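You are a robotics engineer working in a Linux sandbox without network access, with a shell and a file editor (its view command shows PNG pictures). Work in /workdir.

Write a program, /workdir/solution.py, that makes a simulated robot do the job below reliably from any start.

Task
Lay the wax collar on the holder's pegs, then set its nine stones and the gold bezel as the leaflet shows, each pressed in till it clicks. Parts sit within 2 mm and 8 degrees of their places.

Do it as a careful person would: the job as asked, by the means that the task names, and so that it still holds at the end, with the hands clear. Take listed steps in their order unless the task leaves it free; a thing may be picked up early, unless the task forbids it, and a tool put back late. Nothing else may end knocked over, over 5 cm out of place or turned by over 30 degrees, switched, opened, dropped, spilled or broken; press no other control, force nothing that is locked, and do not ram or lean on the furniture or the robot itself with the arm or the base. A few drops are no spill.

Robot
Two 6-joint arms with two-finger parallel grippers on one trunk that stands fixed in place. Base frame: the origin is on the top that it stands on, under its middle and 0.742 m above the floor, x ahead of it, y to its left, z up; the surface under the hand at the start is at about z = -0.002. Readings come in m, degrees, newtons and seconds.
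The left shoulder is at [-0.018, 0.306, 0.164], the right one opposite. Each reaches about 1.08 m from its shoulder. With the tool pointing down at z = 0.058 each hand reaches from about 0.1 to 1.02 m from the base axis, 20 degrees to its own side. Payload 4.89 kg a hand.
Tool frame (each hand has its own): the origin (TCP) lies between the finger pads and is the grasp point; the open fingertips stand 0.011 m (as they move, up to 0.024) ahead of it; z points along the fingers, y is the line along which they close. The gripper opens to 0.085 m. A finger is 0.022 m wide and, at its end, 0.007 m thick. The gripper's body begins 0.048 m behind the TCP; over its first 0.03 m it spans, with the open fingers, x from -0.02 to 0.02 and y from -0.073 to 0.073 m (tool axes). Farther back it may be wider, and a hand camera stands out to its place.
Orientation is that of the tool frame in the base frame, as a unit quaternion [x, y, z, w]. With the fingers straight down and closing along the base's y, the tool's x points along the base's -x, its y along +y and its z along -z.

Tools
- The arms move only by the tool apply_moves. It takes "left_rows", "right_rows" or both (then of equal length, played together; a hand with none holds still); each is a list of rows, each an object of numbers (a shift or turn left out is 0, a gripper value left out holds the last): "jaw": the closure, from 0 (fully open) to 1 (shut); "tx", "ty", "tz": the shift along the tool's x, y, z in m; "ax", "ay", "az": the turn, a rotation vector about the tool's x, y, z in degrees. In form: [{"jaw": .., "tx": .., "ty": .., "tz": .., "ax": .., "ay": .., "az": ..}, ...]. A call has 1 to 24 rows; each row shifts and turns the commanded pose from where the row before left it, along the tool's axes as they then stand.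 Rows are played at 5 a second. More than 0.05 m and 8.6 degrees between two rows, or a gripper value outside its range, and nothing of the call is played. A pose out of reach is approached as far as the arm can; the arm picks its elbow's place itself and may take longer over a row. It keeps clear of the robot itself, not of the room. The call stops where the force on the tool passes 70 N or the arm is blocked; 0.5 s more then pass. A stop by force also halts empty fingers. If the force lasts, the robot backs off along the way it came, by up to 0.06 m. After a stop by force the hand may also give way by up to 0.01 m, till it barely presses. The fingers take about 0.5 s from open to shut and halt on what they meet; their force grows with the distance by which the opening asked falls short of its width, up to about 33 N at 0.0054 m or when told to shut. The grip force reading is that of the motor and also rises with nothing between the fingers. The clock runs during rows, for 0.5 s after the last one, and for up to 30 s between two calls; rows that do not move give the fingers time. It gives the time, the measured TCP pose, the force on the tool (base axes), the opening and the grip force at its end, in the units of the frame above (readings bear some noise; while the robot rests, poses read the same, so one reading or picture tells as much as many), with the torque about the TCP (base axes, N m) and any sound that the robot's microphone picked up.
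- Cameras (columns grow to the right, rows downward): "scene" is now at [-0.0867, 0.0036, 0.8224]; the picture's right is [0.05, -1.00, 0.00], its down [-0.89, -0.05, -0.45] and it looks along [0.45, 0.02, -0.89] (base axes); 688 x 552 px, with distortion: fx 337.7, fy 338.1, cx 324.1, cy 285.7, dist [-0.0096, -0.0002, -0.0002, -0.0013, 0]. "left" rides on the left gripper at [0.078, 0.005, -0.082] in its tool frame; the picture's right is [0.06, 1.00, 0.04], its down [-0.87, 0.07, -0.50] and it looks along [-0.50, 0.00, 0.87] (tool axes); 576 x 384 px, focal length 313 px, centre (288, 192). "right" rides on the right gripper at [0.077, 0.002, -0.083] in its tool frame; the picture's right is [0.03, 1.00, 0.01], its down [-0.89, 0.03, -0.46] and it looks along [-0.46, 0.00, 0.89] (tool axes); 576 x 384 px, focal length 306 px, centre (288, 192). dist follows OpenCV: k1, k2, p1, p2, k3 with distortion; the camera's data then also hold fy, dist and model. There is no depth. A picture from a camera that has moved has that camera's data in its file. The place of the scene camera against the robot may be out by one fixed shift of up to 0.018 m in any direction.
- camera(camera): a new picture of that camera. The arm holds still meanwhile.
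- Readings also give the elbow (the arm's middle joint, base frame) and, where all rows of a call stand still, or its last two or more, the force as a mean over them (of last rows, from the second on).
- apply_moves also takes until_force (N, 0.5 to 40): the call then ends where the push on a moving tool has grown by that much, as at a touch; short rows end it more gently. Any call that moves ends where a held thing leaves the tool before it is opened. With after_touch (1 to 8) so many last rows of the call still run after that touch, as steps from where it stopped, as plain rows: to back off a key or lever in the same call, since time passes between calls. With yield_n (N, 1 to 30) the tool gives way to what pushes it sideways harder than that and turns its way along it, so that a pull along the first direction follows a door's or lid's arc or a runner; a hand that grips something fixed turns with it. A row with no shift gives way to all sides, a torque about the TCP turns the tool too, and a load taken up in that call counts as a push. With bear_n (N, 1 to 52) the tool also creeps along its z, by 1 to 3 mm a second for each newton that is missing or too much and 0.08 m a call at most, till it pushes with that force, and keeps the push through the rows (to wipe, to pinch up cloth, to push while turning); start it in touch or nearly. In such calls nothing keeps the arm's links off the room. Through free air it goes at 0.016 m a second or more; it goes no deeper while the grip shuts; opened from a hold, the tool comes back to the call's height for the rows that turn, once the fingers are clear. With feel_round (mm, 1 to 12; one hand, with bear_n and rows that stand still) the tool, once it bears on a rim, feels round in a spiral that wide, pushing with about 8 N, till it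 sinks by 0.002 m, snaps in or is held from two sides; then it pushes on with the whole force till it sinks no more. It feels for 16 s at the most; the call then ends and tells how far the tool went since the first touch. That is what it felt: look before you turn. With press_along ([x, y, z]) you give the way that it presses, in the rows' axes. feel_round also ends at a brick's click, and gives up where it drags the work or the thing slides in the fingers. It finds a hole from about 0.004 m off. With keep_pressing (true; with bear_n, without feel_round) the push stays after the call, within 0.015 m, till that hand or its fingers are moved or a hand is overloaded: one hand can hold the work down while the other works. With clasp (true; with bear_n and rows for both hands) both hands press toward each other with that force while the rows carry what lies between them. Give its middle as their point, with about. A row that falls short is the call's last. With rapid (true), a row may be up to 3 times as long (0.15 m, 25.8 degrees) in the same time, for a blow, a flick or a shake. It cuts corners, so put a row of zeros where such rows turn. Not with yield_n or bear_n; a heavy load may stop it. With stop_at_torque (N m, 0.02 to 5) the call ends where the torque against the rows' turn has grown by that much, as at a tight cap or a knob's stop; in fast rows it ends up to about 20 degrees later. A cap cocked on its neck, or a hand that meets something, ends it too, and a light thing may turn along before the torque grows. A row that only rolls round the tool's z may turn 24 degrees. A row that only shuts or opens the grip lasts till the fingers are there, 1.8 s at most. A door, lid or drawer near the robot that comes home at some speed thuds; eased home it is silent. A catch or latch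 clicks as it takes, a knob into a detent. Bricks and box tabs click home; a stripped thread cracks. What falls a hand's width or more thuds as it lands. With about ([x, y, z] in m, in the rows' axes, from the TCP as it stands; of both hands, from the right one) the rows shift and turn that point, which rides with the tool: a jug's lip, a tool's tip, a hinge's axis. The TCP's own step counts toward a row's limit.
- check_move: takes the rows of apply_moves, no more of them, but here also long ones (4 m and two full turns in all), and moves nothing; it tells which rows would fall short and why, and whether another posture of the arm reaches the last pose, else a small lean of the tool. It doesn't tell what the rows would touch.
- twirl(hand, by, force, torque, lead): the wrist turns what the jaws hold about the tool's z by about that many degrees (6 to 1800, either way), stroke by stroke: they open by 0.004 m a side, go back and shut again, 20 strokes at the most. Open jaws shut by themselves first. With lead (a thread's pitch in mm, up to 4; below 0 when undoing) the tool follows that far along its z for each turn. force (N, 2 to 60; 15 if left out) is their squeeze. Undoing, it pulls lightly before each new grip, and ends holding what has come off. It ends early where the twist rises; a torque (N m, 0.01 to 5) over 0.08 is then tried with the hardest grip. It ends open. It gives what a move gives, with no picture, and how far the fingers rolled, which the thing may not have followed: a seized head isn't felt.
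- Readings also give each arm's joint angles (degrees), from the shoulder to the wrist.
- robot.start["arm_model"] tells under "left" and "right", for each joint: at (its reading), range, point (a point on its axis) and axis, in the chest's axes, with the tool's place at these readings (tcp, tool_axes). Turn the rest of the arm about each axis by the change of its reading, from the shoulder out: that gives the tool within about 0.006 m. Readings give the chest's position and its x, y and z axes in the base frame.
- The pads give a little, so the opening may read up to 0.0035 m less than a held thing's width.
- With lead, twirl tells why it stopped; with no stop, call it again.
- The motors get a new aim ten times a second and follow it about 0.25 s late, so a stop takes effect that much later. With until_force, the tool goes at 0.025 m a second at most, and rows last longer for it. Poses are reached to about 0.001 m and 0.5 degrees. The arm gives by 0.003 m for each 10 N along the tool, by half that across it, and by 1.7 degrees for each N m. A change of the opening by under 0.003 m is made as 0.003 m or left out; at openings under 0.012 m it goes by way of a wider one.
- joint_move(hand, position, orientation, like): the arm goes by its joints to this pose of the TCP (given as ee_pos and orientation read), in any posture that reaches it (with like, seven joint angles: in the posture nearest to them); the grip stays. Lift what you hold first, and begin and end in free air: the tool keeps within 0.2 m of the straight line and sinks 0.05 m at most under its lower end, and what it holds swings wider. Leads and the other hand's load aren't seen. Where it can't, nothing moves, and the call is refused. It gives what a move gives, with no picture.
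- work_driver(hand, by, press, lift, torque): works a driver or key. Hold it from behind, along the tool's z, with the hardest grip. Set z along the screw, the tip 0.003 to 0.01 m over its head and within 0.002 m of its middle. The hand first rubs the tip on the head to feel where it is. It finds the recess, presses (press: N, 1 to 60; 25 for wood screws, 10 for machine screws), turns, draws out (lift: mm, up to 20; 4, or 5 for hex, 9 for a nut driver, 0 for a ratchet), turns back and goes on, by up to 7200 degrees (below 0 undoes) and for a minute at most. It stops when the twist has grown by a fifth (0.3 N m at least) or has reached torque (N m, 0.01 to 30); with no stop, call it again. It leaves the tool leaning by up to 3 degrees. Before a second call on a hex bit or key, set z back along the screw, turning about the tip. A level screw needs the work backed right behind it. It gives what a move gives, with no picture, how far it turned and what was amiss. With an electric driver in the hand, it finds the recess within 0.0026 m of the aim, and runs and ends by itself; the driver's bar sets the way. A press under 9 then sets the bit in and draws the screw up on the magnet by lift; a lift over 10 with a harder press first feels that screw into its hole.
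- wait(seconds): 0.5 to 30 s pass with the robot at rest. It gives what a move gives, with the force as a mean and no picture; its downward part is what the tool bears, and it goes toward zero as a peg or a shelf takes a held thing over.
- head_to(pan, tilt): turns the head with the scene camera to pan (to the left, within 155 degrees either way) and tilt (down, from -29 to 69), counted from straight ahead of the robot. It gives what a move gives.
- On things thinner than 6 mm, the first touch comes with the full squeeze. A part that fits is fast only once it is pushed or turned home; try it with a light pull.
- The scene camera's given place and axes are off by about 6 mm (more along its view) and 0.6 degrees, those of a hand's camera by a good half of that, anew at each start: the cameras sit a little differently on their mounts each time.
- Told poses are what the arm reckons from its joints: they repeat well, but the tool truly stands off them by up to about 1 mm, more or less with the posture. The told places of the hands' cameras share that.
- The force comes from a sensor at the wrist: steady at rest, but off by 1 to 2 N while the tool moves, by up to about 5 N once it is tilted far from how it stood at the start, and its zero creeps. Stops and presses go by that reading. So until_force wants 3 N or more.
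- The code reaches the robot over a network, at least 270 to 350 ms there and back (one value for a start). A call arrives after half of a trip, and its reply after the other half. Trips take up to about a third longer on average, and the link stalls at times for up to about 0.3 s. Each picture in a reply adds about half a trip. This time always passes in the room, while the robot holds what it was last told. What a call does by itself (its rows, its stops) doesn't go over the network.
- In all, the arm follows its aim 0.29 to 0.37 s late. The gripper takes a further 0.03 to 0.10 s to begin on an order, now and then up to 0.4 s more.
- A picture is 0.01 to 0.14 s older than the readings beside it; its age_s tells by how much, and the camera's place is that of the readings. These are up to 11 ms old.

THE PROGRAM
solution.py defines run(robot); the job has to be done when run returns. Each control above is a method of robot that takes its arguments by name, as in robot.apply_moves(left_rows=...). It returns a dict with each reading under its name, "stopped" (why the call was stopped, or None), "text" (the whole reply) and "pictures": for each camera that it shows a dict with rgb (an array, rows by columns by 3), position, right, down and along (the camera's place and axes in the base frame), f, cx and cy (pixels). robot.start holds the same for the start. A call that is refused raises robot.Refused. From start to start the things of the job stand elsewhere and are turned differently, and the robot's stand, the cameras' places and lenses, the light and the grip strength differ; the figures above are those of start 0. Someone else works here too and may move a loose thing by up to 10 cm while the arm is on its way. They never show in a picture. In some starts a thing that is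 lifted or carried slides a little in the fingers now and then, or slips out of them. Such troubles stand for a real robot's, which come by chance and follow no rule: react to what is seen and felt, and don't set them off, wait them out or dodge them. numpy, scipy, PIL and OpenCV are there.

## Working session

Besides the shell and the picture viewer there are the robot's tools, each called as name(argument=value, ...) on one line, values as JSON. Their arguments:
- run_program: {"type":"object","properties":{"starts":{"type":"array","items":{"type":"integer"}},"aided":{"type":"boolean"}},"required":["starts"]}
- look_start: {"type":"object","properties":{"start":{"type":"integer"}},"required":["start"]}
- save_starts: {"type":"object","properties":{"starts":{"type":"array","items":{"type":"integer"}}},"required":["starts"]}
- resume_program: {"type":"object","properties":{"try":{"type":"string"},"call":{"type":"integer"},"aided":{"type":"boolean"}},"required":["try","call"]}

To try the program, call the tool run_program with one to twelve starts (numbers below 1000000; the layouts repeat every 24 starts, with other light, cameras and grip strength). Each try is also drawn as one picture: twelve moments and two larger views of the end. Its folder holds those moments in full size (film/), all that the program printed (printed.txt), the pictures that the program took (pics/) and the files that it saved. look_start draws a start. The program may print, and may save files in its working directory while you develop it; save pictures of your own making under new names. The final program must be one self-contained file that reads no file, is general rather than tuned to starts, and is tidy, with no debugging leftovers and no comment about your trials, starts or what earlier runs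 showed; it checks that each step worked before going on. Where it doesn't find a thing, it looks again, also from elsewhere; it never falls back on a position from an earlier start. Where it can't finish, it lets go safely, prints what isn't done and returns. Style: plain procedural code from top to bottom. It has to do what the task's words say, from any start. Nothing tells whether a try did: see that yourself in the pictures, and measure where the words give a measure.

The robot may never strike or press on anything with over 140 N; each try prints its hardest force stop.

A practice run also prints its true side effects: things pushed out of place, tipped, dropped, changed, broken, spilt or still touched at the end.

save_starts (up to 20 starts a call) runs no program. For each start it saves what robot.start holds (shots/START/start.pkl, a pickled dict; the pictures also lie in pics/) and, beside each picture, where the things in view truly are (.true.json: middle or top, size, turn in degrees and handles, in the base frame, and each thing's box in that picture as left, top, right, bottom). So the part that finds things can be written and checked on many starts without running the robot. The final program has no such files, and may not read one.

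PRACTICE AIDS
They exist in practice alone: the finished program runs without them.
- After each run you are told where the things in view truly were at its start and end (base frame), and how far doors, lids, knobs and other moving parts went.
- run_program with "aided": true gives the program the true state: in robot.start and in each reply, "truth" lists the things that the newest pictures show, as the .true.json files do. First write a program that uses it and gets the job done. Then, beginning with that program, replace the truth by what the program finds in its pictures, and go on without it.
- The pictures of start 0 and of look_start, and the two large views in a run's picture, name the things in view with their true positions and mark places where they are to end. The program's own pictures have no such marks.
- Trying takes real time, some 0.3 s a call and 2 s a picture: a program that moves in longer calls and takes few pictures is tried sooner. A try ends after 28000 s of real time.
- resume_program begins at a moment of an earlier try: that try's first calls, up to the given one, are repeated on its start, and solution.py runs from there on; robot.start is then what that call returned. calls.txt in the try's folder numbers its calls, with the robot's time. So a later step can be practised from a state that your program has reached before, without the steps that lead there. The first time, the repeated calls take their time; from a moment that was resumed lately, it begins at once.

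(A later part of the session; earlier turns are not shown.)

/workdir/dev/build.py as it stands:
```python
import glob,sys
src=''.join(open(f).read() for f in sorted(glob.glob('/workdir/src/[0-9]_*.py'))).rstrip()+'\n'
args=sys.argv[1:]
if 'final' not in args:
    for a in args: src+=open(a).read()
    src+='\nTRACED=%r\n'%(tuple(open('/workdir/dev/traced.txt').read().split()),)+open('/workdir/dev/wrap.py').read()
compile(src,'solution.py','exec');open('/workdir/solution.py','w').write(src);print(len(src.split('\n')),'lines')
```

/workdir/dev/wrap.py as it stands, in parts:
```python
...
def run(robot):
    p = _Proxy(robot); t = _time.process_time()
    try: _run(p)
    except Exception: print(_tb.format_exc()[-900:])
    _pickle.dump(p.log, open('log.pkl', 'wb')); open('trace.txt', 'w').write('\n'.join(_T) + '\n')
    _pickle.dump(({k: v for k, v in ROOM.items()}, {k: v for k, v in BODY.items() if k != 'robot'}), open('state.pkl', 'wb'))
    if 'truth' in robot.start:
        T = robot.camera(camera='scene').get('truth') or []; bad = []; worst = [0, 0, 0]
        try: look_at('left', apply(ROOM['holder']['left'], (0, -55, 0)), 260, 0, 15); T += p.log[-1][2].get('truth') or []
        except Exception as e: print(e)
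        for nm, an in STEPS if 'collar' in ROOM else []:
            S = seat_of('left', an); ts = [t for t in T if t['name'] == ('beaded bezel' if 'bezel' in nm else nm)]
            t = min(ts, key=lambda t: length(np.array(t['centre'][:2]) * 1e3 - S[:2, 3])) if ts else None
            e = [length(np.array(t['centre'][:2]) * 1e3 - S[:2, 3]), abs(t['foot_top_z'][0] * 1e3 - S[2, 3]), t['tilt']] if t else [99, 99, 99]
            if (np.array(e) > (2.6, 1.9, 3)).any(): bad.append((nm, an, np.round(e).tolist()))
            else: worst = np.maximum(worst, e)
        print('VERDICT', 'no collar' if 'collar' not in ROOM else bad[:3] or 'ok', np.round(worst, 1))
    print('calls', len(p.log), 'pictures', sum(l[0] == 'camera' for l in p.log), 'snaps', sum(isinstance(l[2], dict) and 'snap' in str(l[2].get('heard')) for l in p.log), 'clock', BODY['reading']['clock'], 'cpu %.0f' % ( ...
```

```bash
cd /workdir/src && cat 7_job.py
```

```text
# ---------------------------------------------------------------- the collar

def lower_until_touch(hand, goal, beyond, force=3):
    """Lowers the tool slowly to a pose and so far beyond it. Gives how far above that pose it ends."""
    glide(hand, raised(goal, -beyond), 1.5, until_force=force)
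    return tool_now(hand)[2, 3] - goal[2, 3]


def lower_to_ground(hand):
    lower_until_touch(hand, BODY['aim'][hand], tool_now(hand)[2, 3] - ROOM['table'])


def let_go(hand, by=6.0):
    open_to(hand, opening_now(hand) + by)
    BODY['load'] = []
    glide(hand, drawn_back(BODY['aim'][hand], 30), 8.0)


def collar_place(hand):
    return raised(ROOM['holder'][hand], COLLAR_THICKNESS * ROOM['scale'])


def collar_points(collar):
    return [apply(collar, COLLAR_EDGES[0][::4] * ROOM['scale'])]


def collar_moves(collar):
    """Yields ways to move the collar, the best first: the hand, the collar's pose in it, its width there, its goal.

    It is carried by its middle. Where no hand gets at that, it is first drawn a little away from the robot.
    """
    for angle in sorted(range(-64, 65, 8), key=abs):
        width = (2 * collar_half_width(abs(angle) - 5) + 1.7) * ROOM['scale']
        for hand in (BODY['working'], OTHER[BODY['working']]):
            place = collar_place(hand) if abs(angle) < 20 else pose((25, 0, 0)) @ collar
            for yaw in (angle, angle + 180):
                grip = inverse(pose((ARC_RADIUS - 0.5) * ROOM['scale'] * radial(angle) + 19 * UP, pointing_down(yaw)))
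                tools = [raised(end @ inverse(grip), lift) for end in (collar, place) for lift in (0, 60)]
                if all(fits(hand, tool, width + 8, room=-2) for tool in tools):
                    yield hand, grip, width, place


def grip_lightly(hand, width):
    """Closes the fingers a little further each time till they just bear, since a firm grip dents the wax."""
    for squeeze in np.arange(0.0, 2.6, 0.25):
        open_to(hand, width - squeeze)
        if reading(hand, 'gripper_force') > 1.2:
            return True
        open_to(hand, width + 4)
    return False


def take_collar(hand, collar, grip, width):
    """From just above it, makes sure that the collar is still there and grips it. Tells whether it is held."""
    goal = collar @ inverse(grip)
    if not glide(hand, raised(goal, 8), 8.0):
        return False
    fit = fit_outline([take_view(hand)], collar_outline, collar, (0.5, 0.5, 0.5, 0.2, 0.2, 0.2), (4, 3, 2, 2))
    if fit['match'] < 0.35 or lower_until_touch(hand, goal, 2) > 2.5:
        return False
    glide(hand, raised(BODY['aim'][hand], 1))
    return grip_lightly(hand, width)


def carry_collar(hand, grip):
    """Lowers the held collar over the pegs. Gives the pose in which it is likely to lie now."""
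    pivot = inverse(grip)[:3, 3] * (1, 1, 0)
    BODY['load'] = collar_points(grip)
    glide(hand, raised(BODY['aim'][hand], 16), 3.0)
    for _ in range(4):
        arrived = travel(hand, raised(collar_place(hand) @ inverse(grip), 20), stride=20.0)
        fit = fit_outline([take_view(hand)], collar_outline, tool_now(hand) @ grip, (0.6, 0.6, 0.4, 2, 2, 1), pivot=pivot)
        if reading(hand, 'gripper_force') < 0.6 and fit['match'] < 0.4:
            break
        if arrived:
            if fit['match'] > 0.4:
                grip = inverse(tool_now(hand)) @ fit['pose']
            goal = collar_place(hand) @ inverse(grip)
            glide(hand, raised(goal, 14), 5.0)
            lower_until_touch(hand, goal, 0.5)
            break
    else:
        lower_to_ground(hand)
    collar = tool_now(hand) @ grip
    return pose(np.minimum(collar[:3, 3], (np.inf, np.inf, collar_place(hand)[2, 3])), turn(z=yaw_of(collar)))


def move_collar(collar):
    """Moves the collar in the first way that the robot can. Gives the pose in which it is likely to lie now."""
    for hand, grip, width, place in collar_moves(collar):
        use_hand(hand)
        open_to(hand, width + 7)
        goal = collar @ inverse(grip)
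        if travel(hand, raised(goal, 25), [raised(goal, -2)]):
            if take_collar(hand, collar, grip, width):
                grip = inverse(tool_now(hand)) @ collar
                if np.allclose(place, collar_place(hand)):
                    collar = carry_collar(hand, grip)
                else:
                    glide(hand, place @ inverse(grip), 2.0, until_force=5)
                    collar = tool_now(hand) @ grip
            let_go(hand, 8.0)
            break
    return collar


def lay_collar(rough):
    """Lays the collar on the pegs, again if a look shows that it doesn't sit. Gives its pose on the holder."""
    for attempt in range(12):
        hand = next(collar_moves(rough), [BODY['working']])[0]
        collar = locate_collar(hand, rough)
        if collar is None:
            spotted = spot_collar(sweep(attempt))
            rough = rough if spotted is None else spotted
            continue
        marks = np.vstack([PEGS, ARC_RADIUS * radial(0)]) * ROOM['scale']
        off = inverse(collar_place(hand)) @ collar
        if (length(apply(off, marks) - marks) < (1.8, 1.8, 2.8)).all():
            return pose(off[:3, 3] * (1, 1, 0), turn(z=yaw_of(off)))
        rough = move_collar(collar)
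    raise RuntimeError('the collar does not sit on the pegs')


# ---------------------------------------------------------------- the stones and the bezel

def holding(hand):
    return opening_now(hand) > 5 and reading(hand, 'gripper_force') > 5


def width_across(name, grip):
    """The width between the fingers of a part that has this pose in the tool frame."""
    return np.ptp(apply(grip, part_corners(name) * ROOM['scale'])[:, 1])


def lowest_of(name, lying):
    return apply(lying, part_corners(name) * ROOM['scale'])[:, 2].min()


def ready_to_set(name, grip):
    """Whether a part that is held so can be set with the fingers clear of its rim and its neighbours."""
    crosswise, lengthwise = np.abs(grip[1, :2]) > 0.99
    square_on = lengthwise or crosswise and name != 'small oval stone' or not PARTS[name]['repeat']
    return square_on and tilt_of(grip) > 170 and abs(apply(grip, middle_of(name))[0]) < 4.5


def grip_ways(name, lying):
    """Ways to take a part: the tool's yaw and pitch, the part's place along the pads, their height, and a cost.

    A part that isn't upright is taken in a corner of the pads, its dome toward the camera, so that the hand
    can lean over and stand it on its foot. A stone that stands on its dome is first laid on its side.
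    """
    part, yaws = PARTS[name], yaw_of(lying) + np.arange(0, 360, 15)
    holds = {(sign * pitch, sign * shift) for sign in (1, -1)
             for pitch, shift in ((0, 0), (0, 3), (0, 7), (0, 9), (12, 0), (12, -8), (25, -5), (35, -7), (52, -8))}
    if tilt_of(lying) < 5:
        righting, low = [], RIM_HEIGHT + 0.4
    elif tilt_of(lying) > 160:
        turned, pitch, shift, low = (0, -17, -7, part['dome'] + 3.2) if part['dome'] else (90, -35, 6, 4.0)
        righting = [(yaw + turned, pitch, shift, low, 10 * (k % 2) - 25)
                    for k, yaw in enumerate(yaws[::6 if part['repeat'] else 1])]
    else:
        low = max(1.5, apply(lying, middle_of(name))[2] - lowest_of(name, lying) - 3)
        yaws = np.degrees(np.arctan2(-lying[1, 2], -lying[0, 2])) + np.arange(0, 360, 15)
        righting = [(yaws[0], 0, -6, low, -25), (yaws[0], 20, -6, low, -10)]
    askew = np.abs(wrapped(yaws - yaws[0], 180)) / 6 * bool(righting)
    return righting + [(yaw, pitch, shift, low, cost + abs(shift) / 2 + abs(pitch) / 10)
                       for yaw, cost in zip(yaws, askew) for pitch, shift in holds]


def clear_share(view, points, on_plate):
    """The share of these points just over the ground at which nothing lies."""
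    hue, light, _ = colours_at(view, points)
    taken = [length((points - place)[..., :2]) < PARTS[name]['half'][1] + 2 for (name, _), place in ROOM['set'].items()]
    return np.where(holder_distance(points) < 7, ~np.any(taken, axis=0), looks_bare(hue, light * on_plate)).mean()


def part_grips(hand, name, lying, above):
    """The tool poses in which a part can be taken, the best first."""
    middle, ground = apply(lying, middle_of(name)), lowest_of(name, lying)
    grips = []
    for yaw, pitch, shift, low, cost in grip_ways(name, lying):
        tool = pose((*middle[:2], ground + low), pointing_down(yaw, pitch))
        width = width_across(name, inverse(tool) @ lying)
        tool = tool @ pose((-shift, 0, -fingertip(width)))
        stages = tool, drawn_back(tool, 22), raised(drawn_back(tool, 22), 40)
        if not all(fits(hand, stage, width + 7, room=-1) for stage in stages):
            continue
        soles = np.array([[(x, sign * (width / 2 + y), fingertip(width)) for x in range(-12, 13, 2)]
                          for y in range(3, 13) for sign in (1, -1)])
        crowded = 1 - clear_share(above, apply(tool, soles), ground > ROOM['table'] + 2.5)
        gap = room_gap(hand, tool, np.vstack(finger_boxes(width + 7)))
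        roll = abs(posture_of(hand, tool) - posture_of(hand, tool_now(hand)))[5]
        misses = sum(length((tool - other)[:3, 3]) < 8 and abs(tool[:, 1] @ other[:, 1]) > 0.9
                     for other in ROOM['failed grips'])
        cost += 60 * min(crowded, 0.3) + 20 * np.exp(-gap / 1.5) + np.exp(-gap / 10) + roll / 200 + 10 * misses
        grips.append((cost + 8 * (not ready_to_set(name, inverse(tool) @ lying)), tool))
    return [tool for _, tool in sorted(grips, key=lambda grip: grip[0])]


def height_error(hand, name, lying):
    """How much higher a part lies than it was seen to, as the fingertips tell that touch the flat ground beside it."""
    ground = apply(tool_now(hand), [(x, 0, fingertip(opening_now(hand))) for x in (-11, 11)])[:, 2].min()
    error, height = ground - lowest_of(name, lying), ground - ROOM['table']
    likely = abs(error) < 2 and height < BOARD_HEIGHT + 4 or 0 < error and height < 1.5
    return error if likely and abs(lying[2, 2]) > 0.99 else 0.0


def take_part(hand, name, lying, above):
    """Picks a part up, after feeling with the open fingers how high it lies. Gives its pose in the tool, or None."""
    for goal in part_grips(hand, name, lying, above)[:20]:
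        grip = inverse(goal) @ lying
        width = width_across(name, grip)
        if abs(opening_now(hand) - width - 7) > 1.5:
            open_to(hand, width + 7)
        if travel(hand, drawn_back(goal, 22), [raised(goal, 9), goal]):
            break
    else:
        BODY['out of reach'][hand].append(lying[:3, 3])
        return None
    BODY['sounds'].append('start')
    freedom = (0.4, 0.4, 0.2, 0, 0, 1.5 * bool(PARTS[name]['repeat']))
    fit = fit_outline([take_view(hand)], part_outline(name, lying), lying, freedom, (4, 3, 2, 2))
    lying, goal = fit['pose'], fit['pose'] @ inverse(grip)
    leeway = 2.0 if tilt_of(lying) < 5 else 3.5
    if fit['match'] > 0.45 and glide(hand, raised(goal, 9), 8.0) and lower_until_touch(hand, goal, 10) < leeway:
        lying = raised(lying, height_error(hand, name, lying))
        goal = lying @ inverse(grip)
        glide(hand, raised(goal, max(0, tool_now(hand)[2, 3] + 0.6 - goal[2, 3])), 5.0)
        open_to(hand, 0)
        grip = inverse(tool_now(hand)) @ lying
        if -3 < width - opening_now(hand) < (3 if ready_to_set(name, grip) else 8) and not clicked():
            glide(hand, drawn_back(BODY['aim'][hand], 25), 8.0)
            if holding(hand):
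                return pose((0, -apply(grip, middle_of(name))[1], 0)) @ grip
    ROOM['failed grips'].append(goal)
    let_go(hand)
    return None


def grip_as_seen(hand, name, grip):
    """The pose of the held part in the tool frame, put right if a picture shows that it has slid."""
    view = take_view(hand)
    held = view['tool'] @ grip
    fit = fit_outline([view], part_outline(name, held), held, (2, 2), (10, 8, 6, 4, 3, 2, 2))
    slide = (inverse(view['tool']) @ fit['pose'] - grip)[0, 3]
    return pose((slide, 0, 0)) @ grip if fit['match'] > 0.45 and abs(slide) > 1.0 else grip


def clicked():
    """Whether a click was heard, and nothing has come out again since."""
    return BODY['sounds'][-1:] == ['snap']


def push(hand, forces):
    """Presses down from where the tool bears, with these forces in turn till it clicks, and eases off.

    The arm gives under the load, upward and a little outward, so it is aimed that much the other way.
    """
    def bear(force):
        goal = pose(-force * give) @ tool
        ended = play(hand, rows_along([BODY['aim'][hand]] + straight(BODY['aim'][hand], goal, 2.0)) + [{}] * 3)
        BODY['aim'][hand] = goal if ended else tool_now(hand)
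        return ended

    tool, lacking = tool_now(hand), 0.0
    give = 0.36 * UP + 0.055 * turn(z=SIDE[hand] * posture_of(hand, tool)[0])[:, 0]
    for force in forces:
        if not bear(force + lacking):
            return
        if clicked():
            break
        lacking = np.clip(lacking + force - reading(hand, 'ft_force')[2], -8, 16)
    bear(7)


def feel_for_seat(hand, radius):
    play(hand, [{}] * 3, bear_n=20, feel_round=radius, press_along=(-tool_now(hand)[2, :3]).tolist())
    BODY['aim'][hand] = tool_now(hand)


def put_in_seat(hand, name, angle, grip):
    """Brings the held part to its seat and presses it in. Tells whether it clicked or at least sank in."""
    repeat = PARTS[name]['repeat']
    across = (0 if repeat else angle) - yaw_of(inverse(grip))
    turns = np.arange(0, 360, repeat) if repeat else across + np.array([0, 180, 25, -25, 205, 155])
    seats = [seat_of(hand, angle) @ pose(axes=turn(z=yaw)) for yaw in turns]

    def effort(way):
        roll = posture_of(hand, way[1] @ inverse(grip))[5] - posture_of(hand, tool_now(hand))[5]
        return abs(wrapped(way[0] - across, 180)) + abs(roll) / 20

    def sunk():
        return tool_now(hand)[2, 3] - goal[2, 3] < RIM_HEIGHT - 0.9

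    for _, seat in sorted(zip(turns, seats), key=effort):
        goal = seat @ inverse(grip)
        if fits(hand, raised(goal, 12), opening_now(hand) + 6, room=8):
            if any(holding(hand) and travel(hand, raised(goal, 18), [goal], 30.0) for _ in range(2)):
                break
    else:
        return False
    BODY['sounds'].append('start')
    for radius in (3, 4, 5):
        grip = grip_as_seen(hand, name, grip)
        goal = seat @ inverse(grip)
        if not (holding(hand) and ready_to_set(name, grip) and glide(hand, raised(goal, 7), 8.0)):
            return False
        height = lower_until_touch(hand, goal, 3)
        if holding(hand) and height < 6 and not sunk():
            feel_for_seat(hand, radius)
        if holding(hand) and sunk() and not clicked():
            push(hand, (24, 34))
        if clicked() or holding(hand) and sunk():
            return True
        glide(hand, raised(goal, 18), 5.0)
    return False


def press_home(hand, name, angle):
    """Presses with the fingertips on a part that lies in its seat. Tells whether it clicks or has stayed in."""
    part, seat = PARTS[name], seat_of(hand, angle)
    opening = 0 if part['dome'] else (2 * part['half'][1] - 7) * ROOM['scale']
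    open_to(hand, opening)
    top = seat[:3, 3] + ((part['wall'] + (part['dome'] or BEAD_HEIGHT)) * ROOM['scale'] + fingertip(opening)) * UP
    goals = [pose(top, pointing_down(yaw_of(seat) + angle + yaw)) for yaw in (0, 180)]
    for goal in sorted(goals, key=lambda goal: length(step_between(tool_now(hand), goal)[3:])):
        if travel(hand, raised(goal, 9), [goal]):
            BODY['sounds'].append('start')
            if -2 < lower_until_touch(hand, goal, 3) < RIM_HEIGHT - 0.3 and not clicked():
                push(hand, (28, 38) if part['dome'] else (36, 43, 50, 57))
            height = tool_now(hand)[2, 3] - goal[2, 3]
            glide(hand, raised(goal, 25), 8.0)
            return clicked() or 'snap' in BODY['sounds'] and abs(height) < 0.9
    return False


def put_down(hand, name, grip):
    """Stands the held part on open table, leaning the hand as far as that needs and there is room for.

    Gives the place near which it lies.
    """
    lean = np.degrees(np.arctan2(grip[0, 2], -grip[2, 2]))
    if abs(lean) > 115:
        lean = min(lean % 360 - (85 if PARTS[name]['dome'] else 0), 74)
    else:
        lean = np.clip(lean, -35, 60) * (lean > -60)
    points = level(0)[::12, ::12].reshape(-1, 3)
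    costs = length(points - ROOM['holder'][hand][:3, 3]) - 20 * np.minimum(map_value(ROOM['open'], points), 45)
    places = [place for place in points[np.argsort(costs)[:150]]
              if fits(hand, pose(place + 25 * UP, pointing_down(0)), 40, room=20)]
    for share, place, turned in product((1, 0.9, 0.75, 0), places, sorted(range(-150, 181, 30), key=abs)):
        tool = pose(axes=pointing_down(yaw_of(tool_now(hand)) + turned, share * lean))
        corners = apply(tool @ grip, part_corners(name) * ROOM['scale'])
        goal = pose(place - (*corners.mean(axis=0)[:2], corners[:, 2].min())) @ tool
        if fits(hand, goal, 40, room=4) and fits(hand, raised(goal, 12), 40, room=14):
            if travel(hand, raised(goal, 12), [goal], 30.0):
                lower_until_touch(hand, goal, 5)
                let_go(hand, 8.0)
                return place + 5 * UP
        if not holding(hand):
            return resting_level(tool_now(hand)[:3, 3])
    raise RuntimeError(f'there is no room to put the {name} down')


def seat_of(hand, angle):
    return collar_place(hand) @ ROOM['collar'] @ pose(ARC_RADIUS * ROOM['scale'] * radial(angle))


def move_part(hand, name, angle, lying, above):
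    """Takes a part and tries to set it. Tells whether it is in, and gives the place near which it lies now."""
    seat = seat_of(hand, angle)
    place, home = apply(lying, middle_of(name)), apply(seat, middle_of(name))
    if length((place - home)[:2]) < 2 and tilt_of(lying) < 30 and press_home(hand, name, angle):
        return True, home
    grip = take_part(hand, name, lying, above)
    if grip is None:
        return False, place
    if ready_to_set(name, grip) and put_in_seat(hand, name, angle, grip):
        let_go(hand, 5.0)
        return clicked() or press_home(hand, name, angle), home
    return False, put_down(hand, name, grip) if holding(hand) else resting_level(tool_now(hand)[:3, 3])


def set_part(name, angle):
    """Finds a part and sets it; takes it anew when it slips or isn't held well. Tells whether it is in."""
    for attempt in range(16):
        found = find_part(name)
        if found is None:
            break
        hand, lying, above = found
        done, place = move_part(hand, name, angle, lying, above)
        if done:
            ROOM['set'][name, angle] = place
            return True
        look_there_first(name, place)
        if attempt and holder_distance(place) < 12:
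            ROOM['collar'] = lay_collar(collar_place(hand) @ ROOM['collar'])
    return False


# ---------------------------------------------------------------- the job

def begin(robot):
    """Until the table has been seen, its far half counts as taken, and the arms keep within the robot's width."""
    BODY.clear()
    BODY.update(robot=robot, reading=robot.start, working='right', load=[], sounds=[], gains={}, wood={}, camera={},
                mount={hand: np.eye(4) for hand in SIDE}, trail={hand: [] for hand in SIDE})
    BODY['aim'] = {hand: tool_now(hand) for hand in SIDE}
    BODY['out of reach'] = {hand: [] for hand in SIDE}
    ROOM.clear()
    ROOM.update({'table': -4.0, 'scale': 1.03, 'corner': pose((600, 0, 0)),
                 'leaflet': pose((380, 0, 0)), 'leaflet width': 2000.0, 'failed grips': [], 'set': {},
                 'sightings': {name: [] for name in PARTS}, 'ruled out': {name: [] for name in PARTS}})
    for hand in SIDE:
        glide(hand, raised(tool_now(hand), 100), 40.0)


def come_loose(name, angle):
    """Presses again on a part that was set. Tells whether it has to be set anew."""
    hand = hand_for(ROOM['set'][name, angle] + 5 * UP)
    use_hand(hand)
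    if press_home(hand, name, angle):
        return False
    look_there_first(name, ROOM['set'].pop((name, angle)))
    return True


def run(robot):
    begin(robot)
    to_do = [('wax collar', 0.0)] + STEPS
    try:
        views, rough = survey()
        for hand in (BODY['working'], OTHER[BODY['working']]):
            views += measure_holder(hand)
        note_sightings(views, PARTS, MAP)
        ROOM['collar'] = lay_collar(rough)
        to_do.pop(0)
        for _ in range(2 * len(STEPS)):
            BODY['sounds'].clear()
            if not (to_do and set_part(*to_do[0])):
                break
            earlier = [step for step in STEPS if step not in to_do and 'pop' in BODY['sounds']]
            to_do[:1] = [step for step in earlier if come_loose(*step)]
    except Exception as trouble:
        print('Stopped:', trouble)
    hand = BODY['working']
    if opening_now(hand) > 5 and reading(hand, 'gripper_force') > 1:
        lower_to_ground(hand)
        let_go(hand)
    for hand in (hand, OTHER[hand]):
        park(hand)
    print('Not done: ' + ', '.join(name for name, _ in to_do) if to_do else 'The collar is laid and all parts are in.')
```

```bash
cd /workdir/dev && sed -i 's/p = _Proxy(robot); t = _time.process_time()/p = _Proxy(robot); t0 = _time.process_time()/; s/(_time.process_time() - t))/(_time.process_time() - t0))/' wrap.py && python build.py && python dig.py '042_*' | cut -c1-220 | head -90; cat x6.py
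```

```text
1631 lines
== /workdir/runs/042_start100
163 square 20.20 [R f.70 f.78 take<9.0 -0.0 27.0>t34 .84 h-1.1 PUTDOWN h-0.5 [R f.92 take<0.3 0.0 27.6> .84 h-3.8 seat .76 h1.5 p
244 small oval 37.45 [L f.96 .95 take<-1.2 0.0 27.9>t11 .66 h-1.8 PUTDOWN h0.1 [L f.89 take<-0.6 0.0 27.5> .82 h-3.8 seat .87 h1.3 p
401 small round -68. [L f.91 take<-0.0 0.0 27.7> .86 h-3.5 seat .94 h3.0 FEEL *SNAP
== /workdir/runs/042_start104
133 gold bezel 0.00 [R f.74 take-FAIL .13 [- [R f.83 take<0.2 0.0 26.6> .89 h-3.7 seat .81 h2.1 p top h0.8 p !LOST186
189 square 20.20 [R f.96 .95 take<-0.6 0.0 27.6> .75 h-3.5 seat SLID1.2 .76 h2.3 p
349 small round 68.8 [L f.96 .96 take<1.4 -0.0 27.4>t12 .96 h-1.9 PUTDOWN h-0.2 [L f.97 take<-0.3 0.0 28.0> .96 h-3.9 seat .97 h1.8 p
== /workdir/runs/042_start108
161 square 20.20 [R f.87 .87 take-FAIL .07 [- [R f.93 .93 take<0.4 0.0 27.9> .81 h-2.9 seat .64 h1.5 p
207 square -20.20 [R f.95 .95 take<0.2 -0.0 27.6> .75 h-2.6 seat SLID1.2 .70 h1.7 p
259 small oval -37.4 [R f.90 .89 take<-0.1 0.0 28.1> .53 h-3.0 PUTDOWN h-0.3 [R f.89 .89 take<-0.2 0.0 27.6> .68 h-1.5 seat SLID2.4 .92 h1.7 p
309 round 53.70 [L f.74 take<1.0 -0.0 27.4>t12 .79 h-1.3 PUTDOWN h0.3 [L f.92 .91 take<0.0 -0.0 27.5> .57 h-3.4 seat .58 h2.1 p
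361 round -53.70 [L X f.89 take<-0.6 0.0 27.8> .88 h-3.0 seat .67 h1.7 p
388 small round 68.8 [L f.92 .91 take<-0.4 -0.0 27.5> .92 h-4.3 seat .83 h3.2 FEEL *SNAP
== /workdir/runs/042_start109
135 gold bezel 0.00 [R f.80 take<-0.2 -0.0 26.3> .76 h-4.2 seat .65 h1.8 p top h0.8 p !LOST172
251 small oval -37.4 [R f.94 .93 take<0.4 -0.0 27.5> .88 h-3.5 seat .95 h2.1 p top h1.1 p
285 round 53.70 [R f.90 .89 take<0.1 0.0 27.8> .81 h-3.4 seat .75 h3.0 FEEL *SNAP
335 small round 68.8 [R f.92 .91 take<0.5 -0.0 27.3> .86 h-3.8 seat .85 h3.4 FEEL *SNAP
== /workdir/runs/042_start112
143 gold bezel 0.00 [L f.72 take<0.2 0.0 26.6> .84 h-5.0 seat .88 h1.4 p top h1.1 p
232 small oval 37.45 [L f.97 .97 take<0.3 -0.0 27.6> .84 h-3.2 PUTDOWN h0.2 [L f.97 take<0.5 -0.0 27.6> .98 h-3.5 seat .77 h1.9 p
364 small round 68.8 [L f.88 .90 take<-0.4 -0.0 27.8> .87 h-3.1 seat .85 h3.0 FEEL *SNAP
== /workdir/runs/042_start113
75 lay_coll < locr .86 .86 taker .89 h-2.3 light carryr .25 locr-FAIL .42 SWEEP locr .87 .87 taker .89 h-1.6 light carryr .94 h0.4 locr .89 .89
299 small oval -37.4 [R f.94 .94 take<0.4 -0.0 27.9> .81 h-3.9 seat .95 h1.7 p *POP *SNAP top h0.2 p top h-0.1 p !LOST344 top h0.1 p top h0.3 p top h0.3 p
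396 round -53.70 [L f.84 .84 take<0.0 0.0 27.9> .73 h-2.7 seat .80 h2.7 FEEL *SNAP
421 small round 68.8 [L f.93 take<0.0 0.0 27.6> .90 h-3.4 seat .95 h2.4 FEEL *SNAP
445 small round -68. [L f.93 .93 take<-0.0 0.0 27.8> .87 h-3.5 seat SLID1.8 .87 h4.8 FEEL *SNAP
== /workdir/runs/042_start114

== /workdir/runs/042_start115
115 large oval 0.00 [R f.91 .89 take<-0.2 0.0 27.1> .72 h-3.0 seat SLID2.3 .87 h5.0 FEEL *SNAP
215 small oval 37.45 [R f.93 .93 take-FAIL .28 [- [R f.93 .93 take<0.4 0.0 27.6> .77 h-3.1 seat .75 h0.7 *SNAP
286 round 53.70 [R f.93 .92 take<-0.0 -0.0 27.8> .90 h-2.5 seat SLID1.2 .72 h0.5 *SNAP
310 round -53.70 [R f.94 .94 take<0.2 0.0 27.8> .87 h-2.8 seat-FAIL X !LOST327 [- f.56/T29 f.43/T27 f.00 [R f.91/T32 .93 take-FAIL .65 h-2.6 !LOST360 [R f.95/T13 take-FAIL .91 h5.3 [R f.88 .88 take<0.3 -0.0 27.9> .59 h-2
405 small round 68.8 [R f.86 .86 take<-0.3 0.0 27.8> .83 h-3.3 seat SLID1.3 .90 h1.6 p
431 small round -68. [R f.90 take<0.5 0.0 27.9> .80 h-3.0 seat .87 h2.5 FEEL *SNAP
_set_part, _put_in_seat, _follow = set_part, put_in_seat, follow
_arm = [0, 0]; _rng = []
def set_part(name, angle):
    if not _rng: _rng.append(np.random.default_rng(int(BODY['robot'].start['pictures']['left']['rgb'].sum()) % 100000 + SEED))
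    _arm[0] = int(_rng[0].random() < SHARE)
    ok = _set_part(name, angle)
    if not ok: print('FAILED', name, angle, len(BODY['robot'].log))
    return True
def put_in_seat(*a):
    _arm[1], _arm[0] = _arm[0], 0
    try: return _put_in_seat(*a)
    finally: _arm[1] = 0
def follow(hand, path, **o):
    if _arm[1] and len(path) > 2:
        _arm[1] = 0
        k = int(len(path) * _rng[0].uniform(0.55, 1.1)) + 1
        rows = rows_along([BODY['aim'][hand]] + path)[:k]
        rows[max(0, len(rows) - _rng[0].integers(1, 3))]['jaw'] = float(1 - (opening_now(hand) + 5) / FULL_OPENING)
        play(hand, rows + [{}, {}]); BODY['aim'][hand] = tool_now(hand)
        _T.append('%4d  drop() -> %s' % (len(BODY['robot'].log), _short(tool_now(hand))))
        open_to(hand, 0)
        return False
    return _follow(hand, path, **o)
SEED, SHARE = 0, 0.5
```

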